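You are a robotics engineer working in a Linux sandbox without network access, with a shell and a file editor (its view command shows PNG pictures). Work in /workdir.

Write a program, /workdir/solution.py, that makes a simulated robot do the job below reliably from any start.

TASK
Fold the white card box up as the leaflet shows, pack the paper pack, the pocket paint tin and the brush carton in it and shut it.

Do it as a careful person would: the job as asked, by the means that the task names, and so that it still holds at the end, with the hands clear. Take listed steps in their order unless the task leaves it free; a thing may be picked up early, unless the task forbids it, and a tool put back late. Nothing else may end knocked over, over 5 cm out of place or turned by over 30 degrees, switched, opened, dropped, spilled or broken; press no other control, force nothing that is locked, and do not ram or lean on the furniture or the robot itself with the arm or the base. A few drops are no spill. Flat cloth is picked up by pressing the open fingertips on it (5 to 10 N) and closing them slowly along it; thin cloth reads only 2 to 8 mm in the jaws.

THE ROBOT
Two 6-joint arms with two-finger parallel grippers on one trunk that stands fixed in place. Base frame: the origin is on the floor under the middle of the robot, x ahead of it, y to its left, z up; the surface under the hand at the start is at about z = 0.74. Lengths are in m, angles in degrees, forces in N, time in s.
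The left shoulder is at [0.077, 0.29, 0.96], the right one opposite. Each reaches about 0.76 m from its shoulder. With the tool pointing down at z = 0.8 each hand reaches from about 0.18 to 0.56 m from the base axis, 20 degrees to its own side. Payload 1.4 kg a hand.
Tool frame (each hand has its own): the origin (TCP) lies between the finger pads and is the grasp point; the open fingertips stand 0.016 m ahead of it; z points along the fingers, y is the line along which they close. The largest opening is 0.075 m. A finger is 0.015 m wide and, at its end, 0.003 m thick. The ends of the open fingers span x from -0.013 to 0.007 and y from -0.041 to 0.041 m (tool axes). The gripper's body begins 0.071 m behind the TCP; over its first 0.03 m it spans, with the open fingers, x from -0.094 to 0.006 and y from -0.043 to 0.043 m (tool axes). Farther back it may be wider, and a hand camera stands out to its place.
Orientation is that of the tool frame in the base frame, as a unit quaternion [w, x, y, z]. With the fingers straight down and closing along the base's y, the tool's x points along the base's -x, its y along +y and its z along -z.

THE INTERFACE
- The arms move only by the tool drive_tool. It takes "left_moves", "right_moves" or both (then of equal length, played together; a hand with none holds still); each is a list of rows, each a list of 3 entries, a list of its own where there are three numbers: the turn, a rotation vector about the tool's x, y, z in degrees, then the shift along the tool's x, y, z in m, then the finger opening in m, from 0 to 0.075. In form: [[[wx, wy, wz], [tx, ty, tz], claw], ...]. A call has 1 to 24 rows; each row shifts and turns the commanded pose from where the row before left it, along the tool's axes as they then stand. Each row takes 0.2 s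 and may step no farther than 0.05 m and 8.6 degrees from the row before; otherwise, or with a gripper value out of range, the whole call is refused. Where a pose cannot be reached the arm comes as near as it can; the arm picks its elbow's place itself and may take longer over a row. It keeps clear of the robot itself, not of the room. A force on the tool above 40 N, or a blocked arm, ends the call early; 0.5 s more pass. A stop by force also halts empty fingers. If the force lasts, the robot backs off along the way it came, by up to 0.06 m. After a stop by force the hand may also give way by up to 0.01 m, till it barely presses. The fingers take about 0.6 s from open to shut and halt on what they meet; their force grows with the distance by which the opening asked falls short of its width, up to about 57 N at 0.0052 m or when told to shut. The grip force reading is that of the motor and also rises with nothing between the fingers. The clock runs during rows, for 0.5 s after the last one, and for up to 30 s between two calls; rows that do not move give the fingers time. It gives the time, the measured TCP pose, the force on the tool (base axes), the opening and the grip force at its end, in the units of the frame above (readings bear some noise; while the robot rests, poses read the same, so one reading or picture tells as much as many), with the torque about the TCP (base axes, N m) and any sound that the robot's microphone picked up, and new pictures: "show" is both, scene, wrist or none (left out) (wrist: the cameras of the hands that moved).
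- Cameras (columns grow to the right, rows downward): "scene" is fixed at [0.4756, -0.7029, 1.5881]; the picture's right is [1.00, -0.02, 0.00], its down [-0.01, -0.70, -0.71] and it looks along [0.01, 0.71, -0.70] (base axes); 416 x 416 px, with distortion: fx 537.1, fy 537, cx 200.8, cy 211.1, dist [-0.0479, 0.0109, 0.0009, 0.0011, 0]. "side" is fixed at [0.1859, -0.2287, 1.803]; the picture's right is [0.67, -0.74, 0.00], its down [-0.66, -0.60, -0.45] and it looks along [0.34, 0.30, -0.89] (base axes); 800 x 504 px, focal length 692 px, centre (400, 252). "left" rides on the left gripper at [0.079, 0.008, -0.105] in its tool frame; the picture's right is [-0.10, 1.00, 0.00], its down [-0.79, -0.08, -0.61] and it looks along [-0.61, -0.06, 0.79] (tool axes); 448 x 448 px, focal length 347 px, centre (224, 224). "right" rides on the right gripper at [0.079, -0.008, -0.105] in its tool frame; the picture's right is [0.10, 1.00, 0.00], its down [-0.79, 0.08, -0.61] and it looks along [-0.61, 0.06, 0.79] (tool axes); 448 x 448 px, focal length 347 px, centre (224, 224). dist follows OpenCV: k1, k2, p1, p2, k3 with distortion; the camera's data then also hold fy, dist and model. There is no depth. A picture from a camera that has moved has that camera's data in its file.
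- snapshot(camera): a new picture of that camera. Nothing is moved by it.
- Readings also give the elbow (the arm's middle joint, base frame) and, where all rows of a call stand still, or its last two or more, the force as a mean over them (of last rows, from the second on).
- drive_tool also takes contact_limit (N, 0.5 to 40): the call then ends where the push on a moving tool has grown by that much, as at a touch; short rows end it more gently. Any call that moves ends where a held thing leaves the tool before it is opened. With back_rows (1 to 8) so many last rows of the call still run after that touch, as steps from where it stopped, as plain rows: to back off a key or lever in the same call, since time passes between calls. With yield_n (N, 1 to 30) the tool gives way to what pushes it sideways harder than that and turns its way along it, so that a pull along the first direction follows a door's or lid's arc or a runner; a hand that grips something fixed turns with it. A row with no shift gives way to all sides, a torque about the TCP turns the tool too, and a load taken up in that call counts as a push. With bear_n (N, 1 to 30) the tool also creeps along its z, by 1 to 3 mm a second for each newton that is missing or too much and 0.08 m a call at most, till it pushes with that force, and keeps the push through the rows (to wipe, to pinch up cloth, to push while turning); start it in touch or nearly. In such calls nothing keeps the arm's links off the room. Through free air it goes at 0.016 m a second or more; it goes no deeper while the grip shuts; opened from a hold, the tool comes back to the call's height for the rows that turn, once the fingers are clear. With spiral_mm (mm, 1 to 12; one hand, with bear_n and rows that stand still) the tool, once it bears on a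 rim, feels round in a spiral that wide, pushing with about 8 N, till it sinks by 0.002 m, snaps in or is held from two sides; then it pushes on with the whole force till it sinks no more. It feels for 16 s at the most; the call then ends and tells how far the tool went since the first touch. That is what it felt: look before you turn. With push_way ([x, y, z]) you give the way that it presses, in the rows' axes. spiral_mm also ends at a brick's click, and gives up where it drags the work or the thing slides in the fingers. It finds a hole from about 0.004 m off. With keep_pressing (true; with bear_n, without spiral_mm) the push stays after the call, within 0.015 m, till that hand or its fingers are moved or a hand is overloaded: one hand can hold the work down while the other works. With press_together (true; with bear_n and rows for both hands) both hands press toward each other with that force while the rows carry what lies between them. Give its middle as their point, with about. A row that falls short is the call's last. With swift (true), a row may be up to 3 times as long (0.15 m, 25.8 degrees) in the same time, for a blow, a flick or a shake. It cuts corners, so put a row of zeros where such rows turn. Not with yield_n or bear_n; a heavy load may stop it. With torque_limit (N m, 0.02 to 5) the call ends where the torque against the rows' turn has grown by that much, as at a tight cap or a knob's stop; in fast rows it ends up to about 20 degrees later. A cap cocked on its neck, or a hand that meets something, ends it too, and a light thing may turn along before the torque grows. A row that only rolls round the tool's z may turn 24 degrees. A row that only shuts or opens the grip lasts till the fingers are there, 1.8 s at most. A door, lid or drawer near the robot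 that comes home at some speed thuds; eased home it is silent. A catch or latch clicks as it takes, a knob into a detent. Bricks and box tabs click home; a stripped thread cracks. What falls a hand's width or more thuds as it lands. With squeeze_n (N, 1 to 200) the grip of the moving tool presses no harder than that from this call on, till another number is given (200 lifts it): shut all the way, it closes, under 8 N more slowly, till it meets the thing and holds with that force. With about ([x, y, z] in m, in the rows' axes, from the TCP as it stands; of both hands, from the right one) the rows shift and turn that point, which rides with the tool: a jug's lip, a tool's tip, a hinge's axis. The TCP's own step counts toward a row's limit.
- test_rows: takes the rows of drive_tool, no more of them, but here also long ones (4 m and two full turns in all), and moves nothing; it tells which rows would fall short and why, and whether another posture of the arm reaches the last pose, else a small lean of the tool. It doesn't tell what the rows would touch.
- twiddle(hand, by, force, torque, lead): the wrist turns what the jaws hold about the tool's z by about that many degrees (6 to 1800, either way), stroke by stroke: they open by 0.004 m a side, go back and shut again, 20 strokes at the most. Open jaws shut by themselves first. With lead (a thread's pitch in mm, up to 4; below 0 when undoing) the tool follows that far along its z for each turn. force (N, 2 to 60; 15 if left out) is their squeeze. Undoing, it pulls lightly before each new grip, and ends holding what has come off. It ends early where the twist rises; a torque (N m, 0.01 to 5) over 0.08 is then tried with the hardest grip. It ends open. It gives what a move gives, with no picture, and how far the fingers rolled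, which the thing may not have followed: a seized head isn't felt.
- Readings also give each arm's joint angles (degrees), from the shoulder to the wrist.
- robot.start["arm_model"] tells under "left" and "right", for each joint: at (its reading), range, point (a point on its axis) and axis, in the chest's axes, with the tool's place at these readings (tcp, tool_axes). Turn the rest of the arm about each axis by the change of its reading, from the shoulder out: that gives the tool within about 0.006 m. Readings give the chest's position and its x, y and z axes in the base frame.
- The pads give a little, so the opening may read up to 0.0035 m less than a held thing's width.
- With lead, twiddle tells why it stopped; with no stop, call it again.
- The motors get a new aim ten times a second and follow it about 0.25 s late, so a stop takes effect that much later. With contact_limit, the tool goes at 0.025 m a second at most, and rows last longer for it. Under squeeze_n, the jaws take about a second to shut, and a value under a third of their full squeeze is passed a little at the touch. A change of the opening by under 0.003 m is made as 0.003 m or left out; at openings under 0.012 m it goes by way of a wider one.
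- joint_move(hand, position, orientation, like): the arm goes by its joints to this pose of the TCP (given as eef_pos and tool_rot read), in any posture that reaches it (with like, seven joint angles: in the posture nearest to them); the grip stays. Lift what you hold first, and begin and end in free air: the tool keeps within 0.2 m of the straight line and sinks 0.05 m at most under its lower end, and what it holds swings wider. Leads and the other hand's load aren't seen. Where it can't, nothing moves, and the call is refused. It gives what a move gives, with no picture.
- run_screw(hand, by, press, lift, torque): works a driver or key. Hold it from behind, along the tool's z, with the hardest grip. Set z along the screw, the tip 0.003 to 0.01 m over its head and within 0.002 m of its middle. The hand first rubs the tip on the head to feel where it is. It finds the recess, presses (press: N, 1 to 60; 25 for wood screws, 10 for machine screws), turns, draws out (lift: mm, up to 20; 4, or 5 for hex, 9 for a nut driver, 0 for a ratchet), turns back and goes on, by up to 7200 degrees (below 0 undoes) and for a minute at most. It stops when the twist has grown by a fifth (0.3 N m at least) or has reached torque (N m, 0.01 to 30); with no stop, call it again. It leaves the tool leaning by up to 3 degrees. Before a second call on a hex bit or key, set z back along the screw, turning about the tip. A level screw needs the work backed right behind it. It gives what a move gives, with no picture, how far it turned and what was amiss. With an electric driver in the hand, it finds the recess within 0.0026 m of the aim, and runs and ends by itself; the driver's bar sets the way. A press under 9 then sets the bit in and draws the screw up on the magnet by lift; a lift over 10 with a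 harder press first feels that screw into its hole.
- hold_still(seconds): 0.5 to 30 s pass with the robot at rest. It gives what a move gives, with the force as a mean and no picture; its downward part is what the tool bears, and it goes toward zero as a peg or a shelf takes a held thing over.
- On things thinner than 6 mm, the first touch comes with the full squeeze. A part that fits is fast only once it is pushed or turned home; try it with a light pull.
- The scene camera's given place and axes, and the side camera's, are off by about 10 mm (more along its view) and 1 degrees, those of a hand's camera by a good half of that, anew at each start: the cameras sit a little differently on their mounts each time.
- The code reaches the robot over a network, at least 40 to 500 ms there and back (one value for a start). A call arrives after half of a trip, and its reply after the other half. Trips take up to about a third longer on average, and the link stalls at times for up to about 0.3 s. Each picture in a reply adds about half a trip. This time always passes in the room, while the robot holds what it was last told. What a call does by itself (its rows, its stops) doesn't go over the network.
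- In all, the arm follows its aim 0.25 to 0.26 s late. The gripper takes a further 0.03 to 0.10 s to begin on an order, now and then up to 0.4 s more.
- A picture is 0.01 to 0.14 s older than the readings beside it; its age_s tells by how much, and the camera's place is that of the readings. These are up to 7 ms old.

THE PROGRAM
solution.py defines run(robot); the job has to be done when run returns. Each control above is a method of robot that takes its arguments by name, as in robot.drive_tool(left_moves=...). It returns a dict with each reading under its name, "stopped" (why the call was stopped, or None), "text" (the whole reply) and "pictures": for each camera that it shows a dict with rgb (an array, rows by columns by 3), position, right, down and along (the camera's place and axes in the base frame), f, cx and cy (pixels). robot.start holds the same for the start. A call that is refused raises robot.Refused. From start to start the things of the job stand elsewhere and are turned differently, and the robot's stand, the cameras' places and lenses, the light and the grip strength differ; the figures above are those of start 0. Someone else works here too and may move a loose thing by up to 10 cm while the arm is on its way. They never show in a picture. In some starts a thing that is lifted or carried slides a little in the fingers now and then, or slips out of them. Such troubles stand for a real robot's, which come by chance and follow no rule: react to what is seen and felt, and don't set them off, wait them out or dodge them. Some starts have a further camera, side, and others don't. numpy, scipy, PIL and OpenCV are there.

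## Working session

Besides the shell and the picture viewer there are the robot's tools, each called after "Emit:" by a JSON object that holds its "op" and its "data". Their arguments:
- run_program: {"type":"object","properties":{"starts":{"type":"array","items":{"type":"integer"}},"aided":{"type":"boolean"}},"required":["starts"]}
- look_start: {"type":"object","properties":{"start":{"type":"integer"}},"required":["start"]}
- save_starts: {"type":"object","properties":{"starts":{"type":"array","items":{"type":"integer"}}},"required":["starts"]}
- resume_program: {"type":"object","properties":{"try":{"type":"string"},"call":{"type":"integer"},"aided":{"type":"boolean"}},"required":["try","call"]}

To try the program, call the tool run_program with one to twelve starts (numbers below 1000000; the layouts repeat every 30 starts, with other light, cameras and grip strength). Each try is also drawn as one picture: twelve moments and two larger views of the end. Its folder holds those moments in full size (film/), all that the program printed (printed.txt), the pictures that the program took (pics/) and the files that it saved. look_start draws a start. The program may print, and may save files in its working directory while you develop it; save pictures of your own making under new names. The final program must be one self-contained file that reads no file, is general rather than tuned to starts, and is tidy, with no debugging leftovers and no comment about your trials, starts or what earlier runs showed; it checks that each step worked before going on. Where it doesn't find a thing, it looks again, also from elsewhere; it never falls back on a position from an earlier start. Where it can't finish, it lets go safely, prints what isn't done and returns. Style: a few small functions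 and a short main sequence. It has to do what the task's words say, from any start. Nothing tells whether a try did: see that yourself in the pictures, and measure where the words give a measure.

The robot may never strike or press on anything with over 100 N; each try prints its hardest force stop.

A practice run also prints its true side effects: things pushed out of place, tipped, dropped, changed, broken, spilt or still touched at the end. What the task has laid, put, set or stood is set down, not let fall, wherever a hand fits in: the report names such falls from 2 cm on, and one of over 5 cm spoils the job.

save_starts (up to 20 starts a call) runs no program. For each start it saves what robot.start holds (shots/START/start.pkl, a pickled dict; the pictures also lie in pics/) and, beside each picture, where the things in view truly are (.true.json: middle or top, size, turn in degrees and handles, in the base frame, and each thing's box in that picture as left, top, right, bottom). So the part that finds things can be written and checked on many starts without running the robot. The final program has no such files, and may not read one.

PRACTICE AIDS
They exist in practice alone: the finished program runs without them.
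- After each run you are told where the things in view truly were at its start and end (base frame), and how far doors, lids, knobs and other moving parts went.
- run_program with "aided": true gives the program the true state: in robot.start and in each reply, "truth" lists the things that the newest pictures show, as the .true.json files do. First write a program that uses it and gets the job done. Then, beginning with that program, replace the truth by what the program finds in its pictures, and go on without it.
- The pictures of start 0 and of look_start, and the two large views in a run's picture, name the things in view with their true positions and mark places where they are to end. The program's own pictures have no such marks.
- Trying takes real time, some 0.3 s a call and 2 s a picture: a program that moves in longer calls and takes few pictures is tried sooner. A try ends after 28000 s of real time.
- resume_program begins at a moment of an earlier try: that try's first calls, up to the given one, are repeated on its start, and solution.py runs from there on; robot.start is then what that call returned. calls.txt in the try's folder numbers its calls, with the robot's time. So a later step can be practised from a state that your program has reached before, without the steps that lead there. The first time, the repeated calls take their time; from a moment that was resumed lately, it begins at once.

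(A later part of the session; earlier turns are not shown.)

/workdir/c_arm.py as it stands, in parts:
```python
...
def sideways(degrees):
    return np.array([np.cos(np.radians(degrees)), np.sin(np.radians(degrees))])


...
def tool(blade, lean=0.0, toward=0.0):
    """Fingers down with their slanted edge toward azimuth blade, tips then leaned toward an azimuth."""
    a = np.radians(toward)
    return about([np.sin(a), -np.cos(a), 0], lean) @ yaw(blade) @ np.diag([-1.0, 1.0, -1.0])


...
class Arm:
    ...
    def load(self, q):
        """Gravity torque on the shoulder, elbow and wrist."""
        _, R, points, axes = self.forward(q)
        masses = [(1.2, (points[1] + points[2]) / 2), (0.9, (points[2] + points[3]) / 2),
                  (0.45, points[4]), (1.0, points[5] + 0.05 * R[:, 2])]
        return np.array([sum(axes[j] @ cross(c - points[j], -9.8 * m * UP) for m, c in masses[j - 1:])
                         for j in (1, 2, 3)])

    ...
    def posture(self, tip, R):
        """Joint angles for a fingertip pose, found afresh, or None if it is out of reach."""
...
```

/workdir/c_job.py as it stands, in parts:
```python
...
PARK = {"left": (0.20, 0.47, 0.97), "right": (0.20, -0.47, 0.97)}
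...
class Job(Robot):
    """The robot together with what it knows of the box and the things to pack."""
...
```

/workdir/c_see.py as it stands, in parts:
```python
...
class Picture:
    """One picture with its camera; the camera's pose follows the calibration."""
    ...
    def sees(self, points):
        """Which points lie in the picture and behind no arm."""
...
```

View /tmp/m.png

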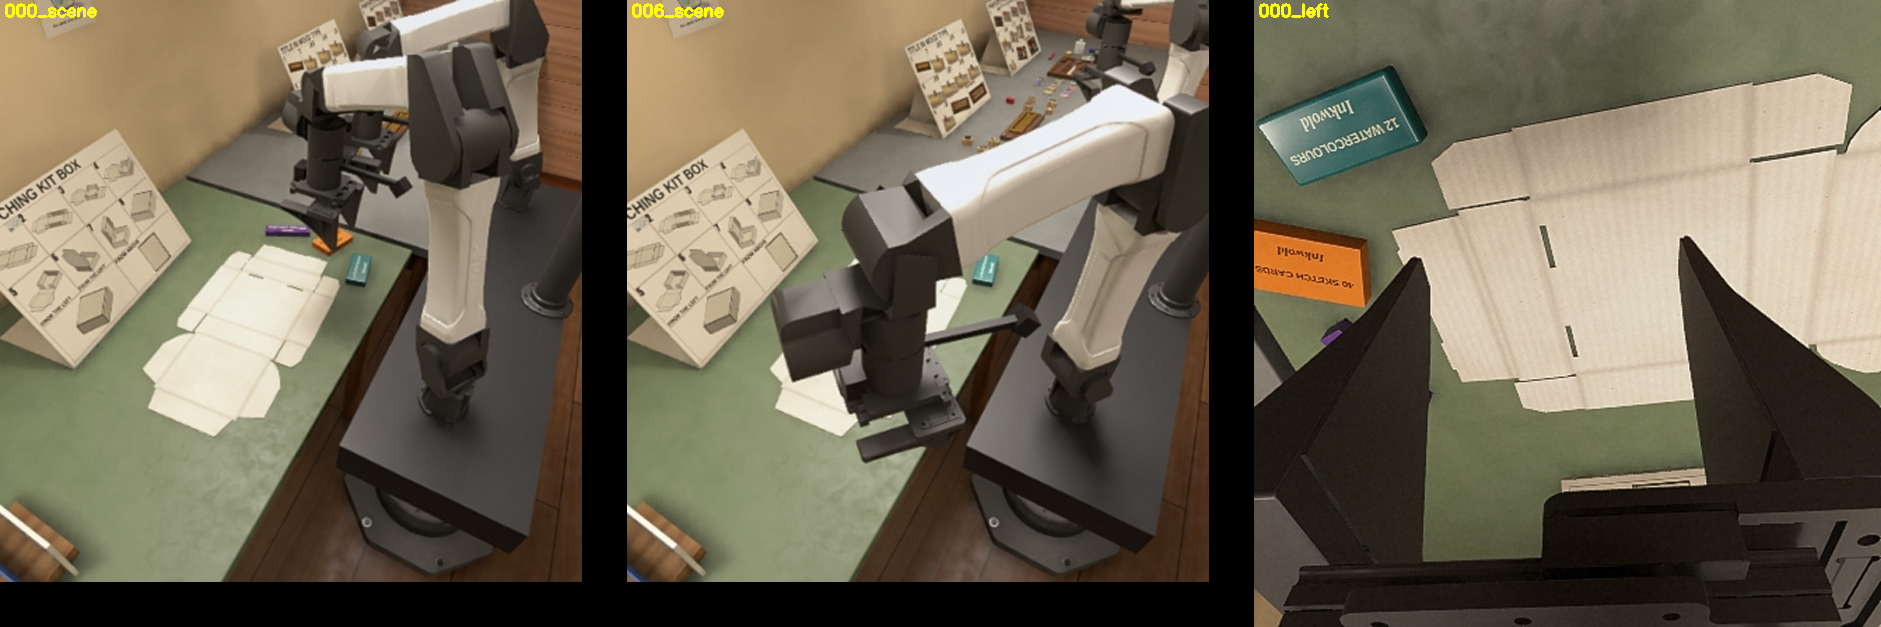

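```bash
cd /workdir && cat > x_park.py <<'E'
import pickle,sys
from c_job import *
class L:
    def __init__(s,st): s.start=st
np.set_printoptions(precision=2,suppress=True,linewidth=200)
for i in range(30):
    st=pickle.load(open(f'shots/{i}/start.pkl','rb'))
    bot=Job(L(st));a=bot.left
    if i==0: print(a.low,a.high)
    pts=np.array([[x,y,TABLE+0.02] for x in np.linspace(0.3,0.55,8) for y in np.linspace(0.03,0.45,12)])
    bot.right.q=bot.right.posture(np.array(PARK['right']),tool(-50))
    out=[]
    for az in (50,70,90,110,130):
        tip=np.r_[a.points[0][:2]+0.22*sideways(az),0.97]
        q=a.posture(tip,tool(az))
        if q is None: out.append(-1);continue
        a.q=q
        out.append(Picture('scene',st['pictures']['scene'],bot).sees(pts).mean())
    print(i,np.array(st['pictures']['scene']['position']),np.array(out))
E
python3 x_park.py; grep -n "PARK\|\.park(\|fixed" c_*.py
```

```text
[-148.  -88.   22.  -88.    2. -118.] [173. 118. 175.  88. 178. 118.]
0 [ 0.48 -0.7   1.59] [1. 1. 1. 1. 1.]
1 [0.11 0.93 1.77] [0.53 1.   1.   1.   1.  ]
2 [ 0.2  -0.54  1.68] [1. 1. 1. 1. 1.]
3 [ 0.14 -0.53  1.71] [1. 1. 1. 1. 1.]
4 [0.12 0.81 1.41] [0.34 0.72 1.   1.   1.  ]
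5 [0.07 1.1  1.61] [0.6  0.88 1.   1.   1.  ]
6 [ 0.59 -0.51  1.5 ] [1. 1. 1. 1. 1.]
7 [0.06 0.76 1.37] [0.22 0.2  1.   1.   1.  ]
8 [ 0.23 -0.56  1.64] [1. 1. 1. 1. 1.]
9 [0.18 0.73 1.58] [0.55 1.   1.   1.   1.  ]
10 [ 0.15 -0.44  1.69] [1. 1. 1. 1. 1.]
11 [0.19 0.62 1.59] [0.76 1.   1.   1.   1.  ]
12 [0.11 0.61 1.56] [0.39 0.95 1.   1.   1.  ]
13 [-0.04  1.13  1.48] [0.61 0.75 1.   1.   1.  ]
14 [0.7  0.6  1.56] [1. 1. 1. 1. 1.]
15 [0.15 1.26 2.09] [0.78 1.   1.   1.   1.  ]
16 [-0.17 -0.31  1.62] [1. 1. 1. 1. 1.]
17 [0.23 0.81 1.49] [0.68 1.   1.   1.   1.  ]
18 [0.32 1.13 1.55] [1. 1. 1. 1. 1.]
19 [ 0.37 -0.6   1.64] [1. 1. 1. 1. 1.]
20 [0.32 0.76 1.91] [0.98 1.   1.   1.   1.  ]
21 [0.24 0.75 1.42] [0.65 1.   1.   1.   1.  ]
22 [0.18 0.62 1.46] [0.33 0.98 0.98 0.98 0.98]
23 [0.15 0.62 1.55] [0.52 1.   1.   1.   1.  ]
24 [0.14 0.67 1.47] [0.04 0.88 1.   1.   1.  ]
25 [0.4  0.65 1.63] [1. 1. 1. 1. 1.]
26 [0.04 1.03 1.8 ] [0.47 0.83 1.   1.   1.  ]
27 [0.09 1.07 1.54] [0.66 0.91 1.   1.   1.  ]
28 [0.15 0.65 1.56] [0.49 1.   1.   1.   1.  ]
29 [-0.15  1.09  1.51] [0.53 0.47 0.82 1.   1.  ]
c_fold.py:240:        bot.park(bot.right)
c_fold.py:308:        bot.park(right)
c_item.py:51:    for name in bot.fixed:
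c_item.py:57:        bot.park(other)
c_item.py:67:    bot.park(bot.left if arm is bot.right else bot.right)
c_item.py:204:    bot.park(bot.right)
c_job.py:5:PARK = {"left": (0.20, 0.47, 0.97), "right": (0.20, -0.47, 0.97)}
c_job.py:18:        self.fixed = ["side", "scene"] if "side" in link.start["pictures"] else ["scene"]
c_job.py:49:        tip = np.array(PARK[arm.name])
c_job.py:57:                         lambda: self.rise(arm, 0.04), lambda: self.rise(arm, 0.1), lambda: self.park(arm, 0)):
c_job.py:73:                self.world.relocate([self.picture(name) for name in self.fixed], ())
c_job.py:83:        pictures = [self.picture(name) for name in ((arm.name, self.fixed[0]) if arm else self.fixed)]
c_lid.py:49:    bot.park(bot.left)
c_lid.py:168:    world, pictures = bot.world, [bot.picture(name) for name in ("right", *bot.fixed)]
c_lid.py:188:    bot.park(bot.left)
c_lid.py:191:    bot.park(bot.right)
c_main.py:9:    pictures = [bot.picture(name) for name in bot.fixed]
c_main.py:21:    bot.park(bot.left)
c_see.py:152:        fixed = [0.8, 0.8, 0.8, 8, 8, 15]
c_see.py:153:        spread = np.r_[Arm.SPREAD, Arm.SPREAD, fixed, fixed, 30, 30, 5, np.full(len(NAMES), 0.01)]
```

```bash
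cd /workdir && cat c_fold.py c_roll.py
```

```text
from c_job import *

# ---------------------------------------------------------------- folding

# Panels that are raised from the table: width, places along the crease (mm) and tilts at which the hand clears the rest.
TILTS = (0, 12, -12, 24, -24, 36)
FLAT = {"left side": (49.7, (30, 50, 0, -30), TILTS), "right side": (49.7, (30, 50, 0, -30), TILTS),
        "left wing": (40.7, (15,), TILTS), "right wing": (40.7, (15,), TILTS),
        "flap": (41.4, (-25,), (0, 12, 24)), "inner": (50.1, (-18,), (13, 24))}


class Crease:
    """A panel whose crease lies on the table, seen in a cut across the crease."""

    def __init__(self, box, name, along=0.0, blade=1, tilt=0.0):
        k = NAMES.index(name)
        self.name, self.hold = name, (along, blade, tilt)
        self.creases = ("top", "inner") if name == "inner" else (name,)
        self.axis = box.hinges[k]
        self.out = cross(UP, self.axis)
        way = box.axes[:, 1] if abs(self.axis @ box.axes[:, 1]) > 0.5 else box.axes[:, 0]
        self.origin = np.mean([box.pivots[NAMES.index(n)] for n in self.creases], axis=0) + along / 1000 * way
        self.width, self.angle = FLAT[name][0], sum(box[n] for n in self.creases)
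        self.upright = tool(azimuth(blade * self.axis), tilt, azimuth(blade * self.axis))

    def point(self, out, up):
        """A point out from the crease and up from the table, in mm."""
        return np.r_[self.origin[:2], TABLE] + (out * self.out + up * UP) / 1000

    def arc(self, angle, radius, behind=0.0):
        """A point on the panel folded to an angle, or behind it."""
        return self.origin + about(self.axis, angle) @ (radius * self.out - behind * UP) / 1000

    def expect(self, bot, angle, spread):
        bot.world.expect(self.name, angle - sum(bot.box[name] for name in self.creases[:-1]), spread)

    def hand(self, lean):
        """Jaws across the crease, turned about it the way that the panel folds."""
        return about(self.axis, lean) @ self.upright

    def straddle(self, inner, outer, depth=0.0):
        """Tip, turn and opening that put the inner fingertip on one point, and the outer pad on another."""
        span = outer - inner
        lean = np.degrees(np.arctan2(span[2], span @ self.out) - np.arcsin(depth / np.linalg.norm(span)))
        opening = np.sqrt(span @ span - depth ** 2)
        return inner + about(self.axis, lean) @ self.out * opening / 2, self.hand(lean), opening


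def reach_crease(bot, arm, name):
    """A place along the crease and a turn of the hand at which it can do all its work there."""
    for most, tilt, along, blade in itertools.product((35, 28, 21), FLAT[name][2], FLAT[name][1], (1, -1)):
        poses = [(5, 20, most), (-15, 25, most), (28, 0, -3), (15, 80, 0), (-45, 80, 0), (10, 15, 18), (-35, 5, 10)]
        crease = Crease(bot.box, name, along, blade, tilt)
        if all(arm.posture(crease.point(out, up), crease.hand(lean)) is not None for out, up, lean in poses):
            return crease
    raise Failed(f"the {name} is out of reach")


def sprung(peak):
    """The angle that a crease keeps after it was bent to a peak."""
    return max(0.68 * (peak - 18), 0.0)


def bear_down(bot, arm, tip, R, push, aside=0.0):
    """Lower the open jaws onto the card and press."""
    low = tip + 0.012 * UP
    bot.follow({arm: [(np.r_[(tip + aside)[:2], arm.goal[0][2]], R, OPEN), (low + aside,)]}, step=0.02)
    bot.follow({arm: [(low - 0.004 * UP,), (tip - 0.001 * UP,), (tip - 0.002 * UP, R, OPEN, push)]}, step=0.006, swing=4)


def lift_off(bot, arm, crease):
    tip = arm.goal[0]
    bot.retreat(arm, [(None, None, OPEN, arm.push / 2), (None, None, OPEN, FREE), (tip + 0.01 * UP,), (tip + 0.015 * UP,),
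                      (crease.point(12, 75), crease.hand(0))])


def prise(bot, arm, crease):
    """Lift a panel by its edge, with the inner fingertip holding the card down."""
    start = crease.angle if crease.angle > 4 else 0
    edge = crease.arc(start, crease.width, 1.4)
    depth = edge[2] - TABLE
    inner = edge + (CARD - depth) * UP - (OPEN - 0.007) * crease.out
    tip, R, _ = crease.straddle(inner, edge + 0.007 * crease.out, depth)
    bear_down(bot, arm, tip, R, wrench(-19 * UP, 0.5 * (inner - tip)))
    tip, R, span = crease.straddle(inner, edge, depth)
    bot.follow({arm: [(tip - 0.002 * UP, R, span - 0.015)] * 3}, squeeze_n=12)
    dev.note = '%.0f/%.0f gf%.0f z%.0f' % (1000 * arm.width, 1000 * span, arm.grip, 1000 * (arm.pose[0][2] - TABLE))
    crease.expect(bot, crease.angle + 3, 6)
    if arm.width > span - 0.011:
        inner = edge + (CARD - depth) * UP - arm.width * crease.out
        steps = []
        for share in np.linspace(1, 6, 6) / 6:
            angle = start + 46 * share
            edge = crease.arc(angle, crease.width, 1.4)
            tip, R, span = crease.straddle(inner, edge, depth)
            raising = about(crease.axis, angle) @ UP * 4 * min((angle - start) / 15, 1)
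            steps.append((tip - 0.002 * UP, R, span - 0.015,
                          wrench(-27 * UP - 4.5 * share * crease.out, inner - tip) + wrench(raising, edge - tip)))
        bot.play({arm: arm.track(steps, 0.05, 16)})
        if arm.grip > 2:
            R = arm.pose[1]
            height = 0.004 + arm.width * abs(R[2, 1]) + depth * abs(R[2, 2])
            crease.expect(bot, max(sprung(np.degrees(np.arcsin(min(1000 * height / crease.width, 1)))), start), 3)
    dev.prised(bot, arm, crease)
    lift_off(bot, arm, crease)


def pinch(bot, arm, crease):
    """Close the jaws on a raised panel while they lift it; gives how far from the crease they hold it, or None."""
    R = crease.hand(0)
    floor = 0.028 if "side" in crease.name and bot.box["front"] > 80 else 0.004      # stay above what is packed
    depth = min(crease.arc(crease.angle, crease.width, 1.4)[2] - TABLE - floor, 0.03)

    def pose(angle, gap=None):
        slant = np.radians(angle)
        gap = depth / np.tan(slant) + CARD / np.sin(slant) if gap is None else gap
        return crease.arc(angle, crease.width, 1.4) - depth * UP - crease.out * gap / 2, R, max(gap - 0.003, 0)

    tip = pose(crease.angle, OPEN - 0.026)[0]
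    bot.follow({arm: [(np.r_[tip[:2], arm.goal[0][2]], R, OPEN), (tip,)]}, step=0.015)
    angles = np.degrees(np.arctan2(1, np.linspace(1 / np.tan(np.radians(crease.angle)), 0, 9)))
    bot.follow({arm: [pose(angle) for angle in angles]}, step=0.012)
    bot.follow({arm: [(None, None, 0.0)] * 4})
    dev.status(bot, 'pinched %.0f gf%.0f' % (1000 * depth, arm.grip), [arm])
    return crease.width - 1000 * depth if arm.width > 0.001 else None


def farthest(arm, crease, radius):
    """How far the hand can turn a pinched panel."""
    most = 115
    while most < 130 and arm.posture(crease.arc(most + 5, radius), crease.hand(most - 80)) is not None:
        most += 5
    return most


def bend(bot, arm, crease, radius, most):
    """Turn a pinched panel past upright and back."""
    path = [(crease.arc(angle, radius), crease.hand(angle - 90), 0.0) for angle in np.linspace(90, most, 8)]
    bot.follow({arm: [(*pose, np.r_[-2 * UP, 0.3 * crease.axis]) for pose in path[1:]]}, swing=8)
    bot.link.hold_still(seconds=1.5)
    dev.status(bot, 'bent %d' % most, [arm])
    bot.follow({arm: [(*pose, FREE) for pose in path[-2::-1]]}, swing=8)
    crease.expect(bot, sprung(most), 8)


def crush(bot, arm, crease, most):
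    """Push a standing panel over with the outer finger, while the inner fingertip holds the card down."""
    radius = 0.6 * crease.width
    depth = (crease.width - radius) / 1000
    inner = crease.point(-crease.width - 3, 2.8)
    steps = []
    for angle in np.linspace(crease.angle, most, 12):
        contact, beyond = (crease.width, depth) if angle < 122 else (radius, 0.0)
        tip, R, span = crease.straddle(inner, crease.arc(angle, contact, 1.4), beyond)
        outer = 2 * tip - inner
        load = np.interp(angle, [crease.angle, 100, 150], [0, 5, 11]) * (about(crease.axis, angle) @ UP)
        steps.append((tip, R, span - 0.001, wrench(-25 * UP - load, inner - tip) + wrench(load, outer - tip)))
    tip, R, _ = crease.straddle(inner, inner + OPEN * about(crease.axis, 6) @ crease.out)
    bear_down(bot, arm, tip, R, wrench(-19 * UP, inner - tip), 0.016 * crease.out)
    bot.play({arm: arm.track(steps, 0.05, 12)})
    bot.link.hold_still(seconds=1.5)
    dev.status(bot, 'crushed %.0f gf%.0f' % (dev.leaned(bot, arm, crease), arm.grip), [arm])
    bot.play({arm: arm.track([(*step[:3], step[3] * share) for step, share in zip(steps[::-2], (1, 1, 0.8, 0.6, 0.4))], 0.05, 12)})
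    crease.expect(bot, sprung(most - 5), 8)
    lift_off(bot, arm, crease)


def let_go(bot, arm):
    tip = arm.goal[0]
    bot.follow({arm: [(tip, None, 0.03, FREE)] * 2 + [(tip, None, OPEN), (np.r_[tip[:2], TABLE + 0.085],)]})


def find_crease(bot, arm, name):
    """Hover over a panel and measure it."""
    crease = reach_crease(bot, arm, name)
    bot.travel(arm, crease.point(12 if crease.angle < 60 else -45, 80), crease.hand(0), OPEN, 0.08)
    bot.survey(arm, (name,))
    return Crease(bot.box, name, *crease.hold)


def take_panel(bot, arm, name):
    """Raise a panel until the jaws hold it upright; gives its crease and the radius held."""
    for _ in range(8):
        crease = find_crease(bot, arm, name)
        if crease.angle < 23:
            prise(bot, arm, crease)
        elif radius := pinch(bot, arm, crease):
            crease.expect(bot, max(sprung(90), crease.angle), 8)
            return crease, radius
        else:
            crease.expect(bot, crease.angle, 12)
            let_go(bot, arm)
    raise Failed(f"the {name} does not come up")


def fold_panel(bot, arm, name, wanted, peak):
    """Fold a panel so far past upright that it keeps the wanted angle when it springs back."""
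    crushed = 0
    for _ in range(12):
        crease = find_crease(bot, arm, name)
        if crease.angle > wanted - 2 * crushed:
            return
        if crease.angle < 23:
            prise(bot, arm, crease)
        elif crease.angle > 62:
            crush(bot, arm, crease, peak + 3 * crushed)
            crushed += 1
        else:
            if radius := pinch(bot, arm, crease):
                bend(bot, arm, crease, radius, min(peak, farthest(arm, crease, radius)))
            else:
                crease.expect(bot, crease.angle, 12)
            let_go(bot, arm)
    raise Failed(f"the {name} does not stay up")


def carry(bot, arm, place):
    """Slide the box that the hand holds toward another place, as far as the hand can turn."""
    world, (tip, R), centre = bot.world, arm.goal, bot.box.centre
    start = world.state[world.PLACE].copy()
    change = np.r_[place[:2] - start[:2], wrap(place[2] - start[2])]
    path, done = [(tip, R)], np.zeros(3)
    for step in np.linspace(0, change, 3 + int(abs(change[2]) / 8))[1:]:
        pose = centre + np.r_[step[:2], 0] / 1000 + yaw(step[2]) @ (tip - centre), yaw(step[2]) @ R
        if arm.posture(*pose) is None:
            break
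        path, done = path + [pose], step
    bot.follow({arm: path}, step=0.012, swing=4)
    dev.status(bot, 'carried', [arm])
    world.reset(world.PLACE, start + done, [6, 6, 2])


def set_box(bot, place, within=(13, 14, 3.5)):
    """Bring the box to a place (x, y in mm, yaw) by one of its sides, unless it is there."""
    for _ in range(6):
        miss = bot.world.state[World.PLACE] - place
        if np.all(np.abs([*miss[:2], wrap(miss[2])]) < within):
            return
        side, outward = ("left side", -1) if bot.box.at(-136, 30)[0] > 0.245 else ("right side", 1)
        bot.park(bot.right)
        take_panel(bot, bot.left, side)
        if abs(wrap(miss[2])) > 70:                      # crosswise, the blank needs more room in front of the robot
            carry(bot, bot.left, [455, bot.box.centre[1] * 1000, bot.box.yaw])
            carry(bot, bot.left, [455, bot.box.centre[1] * 1000, 50 * np.sign(wrap(miss[2]))])
        if abs(wrap(bot.box.yaw - place[2])) <= 70:      # the side shoves the box when it springs back
            carry(bot, bot.left, np.add(place, [0.45 * outward * (85 - bot.box[side]), 0, 0]))
        let_go(bot, bot.left)
        bot.survey(bot.left, (side,))
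    raise Failed("the box does not stay in place")


def ear_line(box, name, angle):
    """The foot of an ear's crease, and the way that the ear points when it is turned by an angle."""
    across, along = 1 if "right" in name else -1, 1 if "back" in name else -1
    return box.at(86.5 * across, 73.2 * along), yaw(across * along * angle) @ box.axes[:, 1] * along


def turn_ear(bot, arm, name, most):
    """Pinch an ear and turn it into the box."""
    def pose(angle, height=0.027):
        foot, way = ear_line(bot.box, name, angle)
        return foot + 0.042 * way + height * UP, tool(azimuth(way if "left" in name else -way))

    bot.move(arm, *pose(bot.box[name]), step=0.02)
    bot.move(arm, opening=0.0)
    dev.status(bot, 'ear', [arm])
    if arm.width > 0.001:
        bot.follow({arm: [pose(angle) for angle in np.linspace(bot.box[name], most, 20)] + [()] * 12}, swing=8)
        dev.status(bot, 'turned', bot.arms)
        bot.follow({arm: [pose(angle) for angle in np.linspace(most, sprung(most), 9)]}, swing=8)
        bot.world.expect(name, sprung(most) - 4, 6)
    bot.follow({arm: [(None, None, 0.04)] * 3 + [(arm.goal[0] + 0.05 * UP,)]})


def squeeze_ear(bot, arm, name, most):
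    """Squeeze an ear toward its side wall, with the jaws round the outside of their corner."""
    def pose(angle, height=0.022, slack=0.0):
        half = np.radians(90 - angle / 2)
        foot, way = ear_line(bot.box, name, 90 + angle / 2)
        tip = foot + (0.036 * np.cos(half) - 0.005 - slack / 2) * way + 0.6 * slack * bot.box.axes[:, 0] + height * UP
        return tip, tool(azimuth(-way)), 0.072 * np.sin(half) + CARD + slack, wrench(2 * np.sin(half) * way * (slack == 0))

    start, rest = bot.box[name], sprung(most) - 4
    bot.follow({arm: [pose(start, 0.075, 0.018), pose(start, 0.022, 0.018)]}, step=0.02, swing=8)
    bot.follow({arm: [pose(angle) for angle in np.linspace(start, most, 12)] + [()] * 15}, swing=8)
    dev.status(bot, 'squeezed', bot.arms)
    bot.follow({arm: [pose(angle, 0.022, 0.004) for angle in np.linspace(most, rest, 7)]
                + [pose(rest, 0.022, 0.018), pose(rest, 0.075, 0.018)]}, swing=8)
    bot.world.expect(name, rest, 6)


def fold_ear(bot, name, wanted):
    """Fold an ear in while the right hand holds the card down; on the far side the fingers do not fit behind it."""
    left, right = bot.arms
    far = "right" in name
    for again in range(3):
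        foot, way = ear_line(bot.box, name, bot.box[name])
        bot.travel(left, foot + 0.042 * way + 0.075 * UP, tool(azimuth(-way if far else way)), 0.06, 0.075)
        axes, most = bot.box.axes, wanted + 69 + 4 * again
        x, y = (-30 if far else 40, -105) if "back" in name else (-42 if far else 58, -164)
        bot.pin(right, bot.box.at(x, y, 2.8), axes @ tool(0, 45, 62), -21 * UP, 0.055 * axes[:, 1])
        bot.survey(left)
        if bot.box[name] < 60 or not far:
            turn_ear(bot, left, name, 130 if far else most)
        if bot.box[name] > 60 and far:
            squeeze_ear(bot, left, name, most)
        bot.unpin(right, 0.065 * axes[:, 1])
        bot.park(right)
        bot.survey(left, (name,))
        if bot.box[name] > wanted - 4 - 2 * again:
            return
    raise Failed(f"the {name} does not stay folded")


def fold_inner(bot):
    """Crease the inner wall, and set the box in place by it."""
    arm = bot.left
    for _ in range(3):
        crease, radius = take_panel(bot, arm, "inner")
        carry(bot, arm, bot.place)
        crease = Crease(bot.box, "inner", *crease.hold)
        bend(bot, arm, crease, radius, farthest(arm, crease, radius))
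        let_go(bot, arm)
        if find_crease(bot, arm, "inner").angle > 58:
            return
    raise Failed("the inner wall does not stay creased")
from c_fold import *

# ---------------------------------------------------------------- the rolled front wall


def front_pose(box, x, y, z, lean, opening, *push):
    """The jaws across the front wall, with the outer fingertip at (y, z) and a push (y, z)."""
    R = about(box.axes[:, 0], lean) @ box.axes @ tool(0, 26, 0)
    return box.at(x, *([y, z] + opening / 2 * sideways(lean))), R, opening / 1000, wrench(box.axes @ [0, *push])


def raising(box):
    """The outer finger gets under the front wall and swings it up."""
    start, keys = max(box["front"], 0), []
    for angle in np.linspace(start, 83, 10):
        along, normal = sideways(180 - angle), sideways(90 - angle)
        y, z = [-70.5, -5.6] + np.interp(angle, [15, 42, 83], [56, 49, 44]) * along - 1.4 * normal
        bending = min((angle - start) / 3.8, np.interp(angle, [35, 60, 70, 83], [4, 5.5, 5.5, 4.3]))
        force = bending * normal - 2 * along * (angle < 50)
        keys.append([np.interp(angle, [35, 83], [-8, -35]), min(y, -81), z, 46, 75, *force])
    x, y, z = keys[0][:3]
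    return [front_pose(box, *key) for key in [[x, y - 26, z + 12, 46, 75, 0, 0], [x, y - 22, z - 2, 46, 75, 0, 0]] + keys]


def rolling(box):
    """The outer fingertip keeps the front wall upright, and the inner one takes the inner wall over and down."""
    keys = [[-82, 40, 46, 60, 3, 0], [-82, 41, 40, 43, 2, -3], [-83, 38, 30, 42, 0, -6], [-86, 33, 20, 41, -2, -9],
            [-85, 28, 12, 35, -2, -9], [-83, 23, 6, 27, -1, -7], [-81, 19, 3, 17, 1, -4]]
    return [front_pose(box, -35, *key) for key in keys]


def lift_front(bot):
    """Draw the front wall up by the inner wall, so that it stays clear of the table."""
    arm = bot.right

    def pose(front, opening, above=0, lift=0):
        y, z = [-76.5, 1.4] + 55 * sideways(180 - front) + [0, 27 + above]
        return front_pose(bot.box, -8, y - opening / 2, z, 0, opening, 0, lift)

    bot.travel(arm, *front_pose(bot.box, -8, -178, 85, 0, 75, 0, 0)[:3], 0.085)
    bot.survey(arm)
    bot.follow({arm: [front_pose(bot.box, -8, -178, z, 0, 75, 0, 0) for z in (85, 28)]}, step=0.015)
    bot.follow({arm: [pose(0, 30)] * 2 + [pose(0, 0)] * 3})
    dev.status(bot, 'pinched', [arm])
    if arm.width < 0.001:
        raise Failed("the inner wall was missed")
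    bot.follow({arm: [pose(15, 0, 0, 3), pose(30, 0, 0, 5), pose(45, 0, 0, 6)] + [()] * 5}, step=0.008)
    dev.status(bot, 'lifted', [arm])
    bot.follow({arm: [pose(32, 0), pose(22, 0)] + [pose(22, 40)] * 3}, step=0.008)
    bot.world.expect("front", 21, 4)
    dev.status(bot, 'lowered', [arm])


def roll_front(bot):
    """Swing the front wall up over the ears and take the inner wall down inside, ending with the jaws on both."""
    left, right = bot.arms
    axes, bot.clicks = bot.box.axes, 0
    bot.pin(left, bot.box.at(20, 25, 2.8), axes @ tool(0, 25, -70), axes @ [0, -2, -22], axes @ [0.004, -0.012, 0])
    if bot.box["front"] < 17:
        lift_front(bot)
    else:
        bot.travel(right, *raising(bot.box)[0][:3], 0.125)
    path = raising(bot.box)
    bot.guide(right, path[:2], (2, 4))
    dev.status(bot, 'behind', [right])
    bot.world.expect("front", 40, 15)
    bot.follow({right: path[2:]}, step=0.007, swing=2)
    dev.status(bot, 'raised', [right, left])
    path = rolling(bot.box)
    if bot.guide(right, path[:1], (5, 6), 0.005, 5) > 0.009:
        raise Failed("the front wall does not come up")
    bot.guide(right, path[1:], (3, 10))
    bot.follow({right: [front_pose(bot.box, -35, -74, 18, 2, 0, 0, -3)] * 3}, step=0.01)
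    dev.status(bot, 'clamped', [right, left])
    if not 0.005 < right.width < 0.02 or right.pose[0][2] > TABLE + 0.045:
        raise Failed("the inner wall did not roll in")
    bot.world.expect("top", 40, 8)
    bot.world.expect("inner", 75, 12)


def seat_front(bot):
    """Press the rolled wall down with the fingers' slanted edge, while the other hand keeps its tabs over their slots."""
    (left, right), box = bot.arms, bot.box
    R = box.axes @ tool(90, 42, -95)
    bot.follow({left: [(None, None, None, FREE), (box.at(20, 25, 20),), (box.at(35, 35, 95),), (box.at(56, 0, 105), R)]}, step=0.02)
    for beyond in (12, 17, 7):
        y = box.local(right.pose[0])[1] - beyond
        bot.move(left, box.at(56, y, 85), step=0.02)
        bot.move(right, None, None, 0.013, FREE)
        bot.follow({left: [(box.at(56, y, 70),), (box.at(56, y, 53), R, None, wrench(-8 * UP))]}, step=0.006)
        bot.move(left, push=wrench(-28 * UP), swing=2)
        dev.status(bot, 'pressed', bot.arms)
        for opening in (0.0, 0.013, 0.0, 0.018):
            if bot.clicks < 2:
                bot.follow({right: [(None, None, opening)] * 4})
                dev.status(bot, 'wiggle gf%.0f' % right.grip, [left, right]); dev.roll_state(bot)
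        bot.retreat(left, [(None, None, None, FREE), (box.at(56, y, 85),)])
        if bot.clicks >= 2:
            break
    else:
        raise Failed("the front wall's tabs did not click home")
    for name in ("left side", "right side", "left front ear", "right front ear", "front", "top", "inner"):
        bot.world.expect(name, {"top": 84, "inner": 95}.get(name, 89.5), 1)
    bot.stand_clear()
```

```bash
cd /workdir && cat c_item.py c_lid.py
```

```text
from c_roll import *

# ---------------------------------------------------------------- the things to pack

GRASP, HOVER = 0.005, 0.078              # heights of the fingertips when they take a thing, and when they look at it
LOOKOUTS = [("right", (0.42, -0.14), 15), ("right", (0.31, -0.2), 0), ("right", (0.58, -0.14), 35), ("right", (0.48, -0.32), 20),
            ("left", (0.42, 0.17), 10), ("left", (0.46, 0.06), 20)]


def above(point, height):
    return np.r_[point[:2], TABLE + height]


def before(item, R):
    """Where the fingertips hover to point at an item."""
    return above(item.centre - HOVER * R[:, 2], HOVER)


def reaches(arm, tip, R):
    """Whether an arm gets to a pose without stretching out."""
    q = arm.posture(tip, R)
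    return q is not None and q[2] > 34


def grasp(arm, item, leans):
    """Turn and lean at which a hand reaches an item with its jaws across it, or None."""
    ahead = azimuth(item.centre - arm.points[0])
    blade = ahead + wrap(2 * (item.yaw - ahead)) / 2
    for lean in (-12,) if item.centre[0] < 0.29 else leans:
        R = tool(blade, lean, blade)
        if all(reaches(arm, tip, R) for tip in (above(item.centre, 0), before(item, R))):
            return R, lean
    return None


def towing(arm, item):
    """A point on a far item's top, toward its near end and its far edge, and a turn at which the hand reaches it."""
    axes = yaw(item.yaw)
    along, across, _ = axes.T @ unit((item.centre - arm.points[0]) * [1, 1, 0])
    point = above(item.centre + axes @ [-0.025 * along ** 3, 0.008 * across, 0], item.size[2])
    ahead = azimuth(point - arm.points[0])
    turns = [tool(ahead - 90, lean, ahead) for lean in range(24, 68, 7)]
    return point, next((R for R in turns if reaches(arm, point + 0.02 * R[:, 2], R)), turns[-1])


def sightings(bot, item):
    """Look for an item from ever more places, pausing whenever there is a place to try."""
    if item.centre is not None:
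        yield
    bot.stand_clear()
    for name in bot.fixed:
        if item.find(bot.picture(name)):
            yield
    for name, point, lean in LOOKOUTS:
        arm, other = bot.arms if name == "left" else bot.arms[::-1]
        ahead = azimuth(point - arm.points[0][:2])
        bot.park(other)
        bot.travel(arm, above(point, 0.17), tool(ahead, lean, ahead), OPEN, HOVER)
        if item.find(bot.picture(name)):
            yield


def hover(bot, item, arms):
    """Bring the first hand that reaches an item over it; gives the hand and its grasp, or None for towing."""
    holds = [(arm, grasp(arm, item, (0, 15, 30) if arm is bot.right else (0,))) for arm in arms]
    arm, hold = next((pair for pair in holds if pair[1]), holds[-1])
    bot.park(bot.left if arm is bot.right else bot.right)
    if hold:
        bot.travel(arm, before(item, hold[0]), hold[0], OPEN, HOVER)
    else:
        point, R = towing(arm, item)
        bot.travel(arm, point - 0.09 * R[:, 2], R, OPEN, HOVER)
    return arm, hold


def find_item(bot, item, arms):
    """Hover right over an item, seeing it clearly; gives the hand and its grasp."""
    for _ in sightings(bot, item):
        with contextlib.suppress(Failed):
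            for _ in range(4):
                (arm, hold), centre, angle = hover(bot, item, arms), item.centre, item.yaw
                clear = item.find(bot.picture(arm.name), centre - 0.19, centre + 0.19)
                dev.item(bot, item, clear)
                turned = wrap(2 * (item.yaw - angle)) / 2
                if np.linalg.norm(item.centre - centre) < 0.009 and abs(turned) < 5:
                    if clear > 0.95:
                        return arm, hold and (yaw(turned) @ hold[0], hold[1])
                    break
    item.centre = None
    raise Failed(f"the {item.name} is not to be seen")


def room(bot, item, points):
    """How far some points are from the box and from the other items."""
    others = [other.outline() for other in bot.items if other is not item and other.centre is not None]
    taken = np.concatenate([bot.box.surface()[::3], *others])
    return np.linalg.norm(np.array(points)[:, None, :2] - taken[:, :2], axis=2).min()


def tow(bot, arm, item):
    """Draw an item nearer with the shut fingertips on its top."""
    point, R = towing(arm, item)
    out = (item.centre - arm.points[0]) * [1, 1, 0]
    length = np.clip(np.linalg.norm(out) - 0.46, 0.05, 0.2)
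    ways = [length * yaw(angle)[:, 0] for angle in (180, 165, 195, 150, 210, 135, 225, 245, 265)]
    ways = [way for way in ways if (item.centre + way)[0] > 0.38 and np.linalg.norm(out + way) < np.linalg.norm(out) - 0.3 * length]
    way = max(ways or [-length * unit(out)],
              key=lambda way: min(room(bot, item, np.linspace(item.centre + 0.4 * way, item.centre + way, 6)), 0.06))
    bot.follow({arm: [(point - 0.09 * R[:, 2], R, 0.0)] * 3 + [(point - 0.015 * R[:, 2],)]}, step=0.02)
    bot.follow({arm: [(point,), (point, R, None, wrench(-6 * UP))]}, step=0.006)
    dev.status(bot, 'on item', [arm])
    if arm.pose[0][2] > TABLE + 0.007:
        bot.move(arm, point + way, push=wrench(2 * unit(way) - 6 * UP), step=0.012)
    dev.status(bot, 'towed', [arm])
    item.centre = item.centre + (arm.pose[0] - point) * [1, 1, 0]
    bot.retreat(arm, [(None, None, None, FREE), (above(arm.goal[0], 0.035),), (above(arm.goal[0] - 0.04 * R[:, 2], HOVER),)])


def pick(bot, arm, item, R):
    """Take an item gently across its width; False if the jaws do not hold it."""
    opening = min(item.size[1] + 0.022, OPEN)
    bot.follow({arm: [(before(item, R), R, opening), (above(item.centre, GRASP),), (above(item.centre, -0.002),)]}, step=0.015)
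    floor = arm.pose[0][2] - TABLE
    dev.say('floor', round(1000 * floor, 1))
    if floor < 0.01:
        bot.move(arm, above(item.centre, floor + GRASP + 0.002))
        for _ in range(3):
            bot.follow({arm: [(None, None, 0.0)] * 7}, squeeze_n=10)
            if arm.grip > 4:
                break
    dev.status(bot, 'picked gf%.0f' % arm.grip, [arm])
    if -0.011 < arm.width - item.size[1] < 0.004:
        return True
    bot.retreat(arm, [(None, None, opening)] * 4 + [(before(item, R),)])
    return False


def set_down(bot, arm, item, tip, R):
    """Carry the held item low over the table, set it down and let go."""
    height = max(arm.goal[0][2] - TABLE, 0.036)
    if bot.follow({arm: [(above(arm.goal[0], height),), (above(tip, height), R)]}, step=0.02, holding=True):
        bot.move(arm, tip, step=0.01, holding=True)
    dev.status(bot, 'set down', [arm])
    release(bot, arm, item)


def release(bot, arm, item):
    tip, R = arm.pose
    item.centre, item.yaw = above(tip, item.size[2] / 2), azimuth(R[:, 0])
    bot.follow({arm: [(None, None, item.size[1] + 0.007)] * 5})
    bot.retreat(arm, [(above(arm.goal[0], 0.025),)] * int(tip[2] < TABLE + 0.02) + [(before(item, R),)])


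def stow(bot, arm, item):
    """Set the held item into its place in the box, or back where it was if the box is not there."""
    def slot(height):
        return bot.box.at(*item.slot[:2], 1000 * height), bot.box.axes @ tool(item.slot[2])

    start = arm.goal
    try:
        if not bot.follow({arm: [(above(start[0], HOVER),), slot(HOVER)]}, step=0.02, holding=True):
            return release(bot, arm, item)
        bot.survey(arm)
        slid = item.slide(bot.picture(arm.name), arm.pose[0], arm.pose[1][:, 0])
        dev.status(bot, 'slid %.0f' % (1000 * slid), [arm])
        slid -= np.clip(slid, -0.005, 0.005)
        tip, R = slot(GRASP + CARD - 0.001)
        set_down(bot, arm, item, tip - slid * R[:, 0], R)
    except Failed:
        set_down(bot, arm, item, *start)
        raise


def shift(bot, item, arms, spots, done):
    """Move an item until it is where it is wanted: the right hand to a free spot, the left hand into the box."""
    for _ in range(10):
        arm, hold = find_item(bot, item, arms)
        if done():
            return
        if not hold:
            tow(bot, arm, item)
        elif not pick(bot, arm, item, hold[0]):
            continue
        elif arm is bot.left:
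            stow(bot, arm, item)
        else:
            spot = max(spots, key=lambda spot: min(room(bot, item, [spot]), 0.075))
            set_down(bot, arm, item, above(spot, GRASP - 0.001), tool(spot[2], hold[1], spot[2]))
    raise Failed(f"the {item.name} does not get to its place")


def make_room(bot):
    """Take the items off the part of the table where the box is to be folded."""
    def clear(item):
        return item.outline()[:, 1].max() < bot.place[1] / 1000 - 0.225 or item.outline()[:, 0].min() > 0.59

    spots = [(x, y, 0) for y in (-0.1, -0.14, -0.18, -0.22, -0.3) for x in (0.5, 0.45, 0.4)]
    for item in bot.items:
        if item.centre is None:
            next(sightings(bot, item), None)
    for item in sorted(bot.items, key=lambda item: 0 if item.centre is None else item.centre[0]):
        if item.centre is None or not clear(item):
            shift(bot, item, [bot.right], spots, lambda: clear(item))
    bot.park(bot.right)


def pack(bot, item):
    """Bring an item in front of the box with the right hand, and into it with the left."""
    def inside():
        corners = np.array([bot.box.local(corner) for corner in item.outline()])
        return np.all(np.abs(corners[:, :2] - [0, 5]) < [81, 71])

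    shift(bot, item, bot.arms, [(0.4, 0.02, 0), (0.39, -0.01, 0), (0.44, 0.03, 0)], inside)
from c_item import *

# ---------------------------------------------------------------- the lid


def lid_point(angle, along, inward=0.0):
    """Place (y, z) of a point along the lid and inward of it, when the lid has swung up by an angle."""
    back = min(0.87 * angle, 90)
    return [76.5, 1.4] + 50 * sideways(back) + along * sideways(angle) + inward * sideways(angle + 90)


def lid_pose(box, angle, along, lean, opening, ahead=0, down=0, finger=1):
    """The rear fingertip (or the front one, -1) on the outside of the lid, pushing ahead and down."""
    middle = lid_point(angle, along, -2) + finger * opening / 2 * sideways(180 - lean)
    return (box.at(20, *middle), about(box.axes[:, 0], -lean) @ box.axes @ tool(0, 15, 0), opening / 1000,
            wrench(box.axes @ [0, -ahead, -down]))


def corner_pose(box, angle, flap, *push):
    """One fingertip on the lid and the other on its flap, which they fold to an angle."""
    span = 28 * sideways(angle) + 24 * sideways(angle + flap) + 2 * sideways(angle + 90) - 1.4 * sideways(angle + flap + 90)
    return lid_pose(box, angle, 115, wrap(180 - azimuth(span)), np.linalg.norm(span), *push)


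def notch_pose(box, angle, gap=0, ahead=0, down=3):
    """One fingertip behind the back wall, pushing ahead, and the other pressing down on the lid."""
    rear, front = np.array([78 + gap, 40]), lid_point(angle, 52, -2)
    lever = box.axes @ [0, *(front - rear)] / 2000
    return (box.at(20, *(front + rear) / 2), about(box.axes[:, 0], azimuth(rear - front)) @ box.axes @ tool(0, 15, 0),
            2 * np.linalg.norm(lever),
            wrench(-ahead * box.axes[:, 1], -lever) + wrench(box.axes @ [0, *down * sideways(angle + 90)], lever))


def tuck_pose(box, angle, flap, off=0):
    """The shut fingertips on the outside of the flap, pushing it in."""
    inward = sideways(angle + flap + 90)
    y, z = lid_point(angle, 143) + 27 * sideways(angle + flap) - (2 + off) * inward
    return front_pose(box, 10, y, z, 50, 0, *0.1 * (flap - 55) * (off == 0) * inward)


def clamp_pose(box, y, z, lean, opening, down=0):
    """The jaws across the left end of the front wall, where the wrist is out of the lid's way."""
    return box.at(-58, y, z), about(box.axes[:, 0], lean) @ box.axes @ tool(0, 32, 0), opening / 1000, wrench(-down * UP)


def clamp(bot):
    """Hold the box by its front wall with the right hand."""
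    arm = bot.right
    bot.park(bot.left)
    bot.travel(arm, *clamp_pose(bot.box, -73, 80, 0, 75)[:3], 0.08)
    bot.survey(arm)
    bot.follow({arm: [clamp_pose(bot.box, -75, z, 0, 30) for z in (80, 80, 26)]}, step=0.012)
    if arm.pose[0][2] < TABLE + 0.038:
        bot.follow({arm: [clamp_pose(bot.box, -73, 26, 0, 0, down) for down in (0, 0, 0, 8)]})
    dev.status(bot, 'clamp', [arm])
    if not 0.005 < arm.width < 0.016:
        raise Failed("the front wall was missed")


def unclamp(bot):
    keys = [(-73, 26, 0, 22)] * 3 + [(-77, 65, 15, 22), (-150, 75, 35, 22), (-200, 100, 45, 0)]
    bot.follow({bot.right: [clamp_pose(bot.box, *key) for key in keys]}, step=0.01)
    bot.anchor(bot.right)


def fold_lid(bot):
    """Fold the wings square, and the flap only so far that its spring will hold the lid shut."""
    arm = bot.left
    clamp(bot)
    for name in ("left wing", "right wing"):
        fold_panel(bot, arm, name, 87, 155)
    for _ in range(3):
        if find_crease(bot, arm, "flap").angle > 52:
            unclamp(bot)
            return bot.survey(arm)
        bend(bot, arm, *take_panel(bot, arm, "flap"), 108)
        let_go(bot, arm)
    raise Failed("the flap does not stay folded")


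def lift_lid(bot):
    """Draw the lid up by a wing, so that it stays clear of the table."""
    arm = bot.left

    def pose(angle, opening, higher=0):
        R = about(bot.box.axes[:, 0], angle - 10) @ bot.box.axes @ tool(-90)
        return bot.box.at(82.1, *lid_point(angle, 105, 20 + higher)), R, opening

    bot.travel(arm, *pose(0, 0.05, 60), 0.08)
    bot.survey(arm)
    bot.follow({arm: [pose(0, 0.04, 60), pose(0, 0.04)] + [pose(0, 0.0)] * 4}, step=0.015)
    dev.status(bot, 'pinched', [arm])
    if arm.width < 0.001:
        raise Failed("the wing was missed")
    bot.follow({arm: [pose(angle, 0.0) for angle in np.linspace(0, 55, 12)] + [()] * 5}, step=0.015)
    dev.status(bot, 'lifted', [arm])
    bot.follow({arm: [pose(angle, 0.0) for angle in np.linspace(55, 17, 8)] + [pose(17, 0.04)] * 3 + [pose(17, 0.04, 50)]},
               step=0.015)
    bot.world.expect("back", 15, 4)


def raise_lid(bot):
    """Swing the lid up from behind, until the left hand holds the box down by it and the right one can leave."""
    left = bot.left
    clamp(bot)
    bot.place[1] = 140                       # the left hand needs room behind the lid
    if bot.box["back"] + bot.box["lid"] < 9:
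        carry(bot, bot.right, bot.place)
        lift_lid(bot)
    box = bot.box
    bot.travel(left, *lid_pose(box, 8, 200, 18, 75)[:3], 0.125)
    for name in ("back", "lid"):
        bot.world.expect(name, 40, 25)
    keys = [(7, 190, 32, 75), (7, 160, 42, 75), (10, 128, 45, 75), (28, 124, 45, 75), (45, 120, 45, 75), (68, 117, 45, 75, 1),
            (90, 115, 45, 75, 1.5), (102, 115, 45, 75, 1.5)]
    bot.follow({left: [lid_pose(box, *key) for key in keys]}, step=0.012)
    bot.follow({left: [corner_pose(box, 102, 56, 1.5, 0), corner_pose(box, 102, 76, 0, 3.5)]}, step=0.008)
    dev.status(bot, 'corner', [left]); dev.lid_state(bot)
    unclamp(bot)


def lid_angle(box, picture):
    """How far the lid has swung, from where the bright flap ends against the dark inside."""
    angles = np.arange(137, 164, 0.5)
    edges = [[box.at(x, *lid_point(angle, 143) + 41.4 * sideways(angle + 60)) for x in range(-30, 30, 5)] for angle in angles]
    light = lookup(picture.white[..., None], picture.project(np.array(edges))).mean((1, 2))
    drops = light[:-2] - light[2:]
    dev.say('lid', angles[1 + drops.argmax()], drops.max())
    if drops.max() < 0.3:
        raise Failed("the flap is not to be seen")
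    return angles[1 + drops.argmax()]


def tip_lid(bot):
    """Bring the lid over, and move the left hand's fingers to either side of its hinge."""
    box = bot.box
    keys = [(135, 115, 22, 50, 0, 2), (145, 110, 42, 75, 0, 2), (145, 55, 42, 75, 0, 2.5), (142, 125, 32, 75, 0, 2.5, -1),
            (142, 58, 32, 75, 0, 2.5, -1)]
    bot.follow({bot.left: [corner_pose(box, 115, 76, 0, 3), corner_pose(box, 125, 76, 0, 2.5)]
                + [lid_pose(box, *key) for key in keys]}, step=0.008)


def tuck(bot):
    """Lower the lid with the left hand, which also backs the box, while the right one steers the flap in."""
    (left, right), box = bot.arms, bot.box
    bot.follow({left: [notch_pose(box, 150, 16), notch_pose(box, 150)]}, step=0.008)
    bot.follow({right: [front_pose(box, 10, -120, 120, 50, 0, 0, 0)]}, step=0.015)
    dev.status(bot, 'notch', bot.arms); dev.lid_state(bot); dev.save(bot)
    angle = lid_angle(box, bot.picture("right"))
    if dev.spoil('tuck'): return
    bot.follow({right: [tuck_pose(box, angle, 60, off) for off in (25, 10)]}, step=0.015)
    for angle, flap in ((angle + 1, 68), (max(angle, 155), 85), (158, 98), (160, 103)):
        backing = notch_pose(box, angle, 0, 0.04 * (flap - 55))[3]
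        bot.follow({right: [tuck_pose(box, angle, flap)], left: [(None, None, None, backing)]}, step=0.006, swing=3)
        dev.status(bot, 'push', bot.arms)
    bot.follow({left: [notch_pose(box, angle, 0, 2, down) for angle, down in ((160, 5), (163, 6), (166, 7), (170, 9), (175, 11))],
                right: [tuck_pose(box, 162, 103)]}, step=0.006, swing=2)
    dev.status(bot, 'down', bot.arms); dev.lid_state(bot)
    bot.follow({right: [front_pose(box, 10, y, z, 50, 0, 0, 0) for y, z in ((-72, 70), (-120, 100))]}, step=0.008, swing=3)
    bot.follow({left: [notch_pose(box, 180, 2, 0, 14)] * 3}, step=0.006, swing=3)
    dev.status(bot, 'pressed', bot.arms)
    bot.follow({left: [notch_pose(box, 180, 8, 0, 0), notch_pose(box, 165, 16, 0, 0)]}, step=0.008)


def lid_swing(bot):
    """How far the lid stays swung over, as seen from in front of the box."""
    bot.travel(bot.right, bot.box.at(-45, -125, 150), bot.box.axes @ tool(70, 25, 70), OPEN, 0.15)
    world, pictures = bot.world, [bot.picture(name) for name in ("right", *bot.fixed)]
    _, view, seen = pictures[0].from_above(bot.box.at(-55, -55), bot.box.at(45, 0), TABLE + 0.052, 0.002)
    showing = np.max([item.evidence(view, seen)[..., 0] for item in bot.items], axis=0).mean()
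    dev.say('showing', showing)
    choices = [{"back": back, "lid": lid, "flap": 88 if back + lid > 164 else 60} for back in range(30, 91, 4)
               for lid in range(12, 93 if back == 90 else 65, 4) if showing > 0.3 or back + lid > 135]
    for _ in range(2):
        scores = world.match(pictures, choices); dev.say('scores', np.round(scores[:-5].max()), np.round(scores[-5:]))
        for name, angle in choices[np.argmax(world.match(pictures, choices))].items():
            world.expect(name, angle)
        world.relocate(pictures, ())
    dev.check(bot, pictures, ("back", "lid"), [1]); dev.lid_state(bot)
    return bot.box["back"] + bot.box["lid"]


def shut(bot):
    raise_lid(bot)
    tip_lid(bot)
    tuck(bot)
    bot.follow({bot.left: [(bot.box.at(20, 110, 100),), (bot.box.at(20, 160, 120),)]}, step=0.01)
    bot.park(bot.left)
    if lid_swing(bot) < 165:
        raise Failed("the lid does not stay shut")
    bot.park(bot.right)
```

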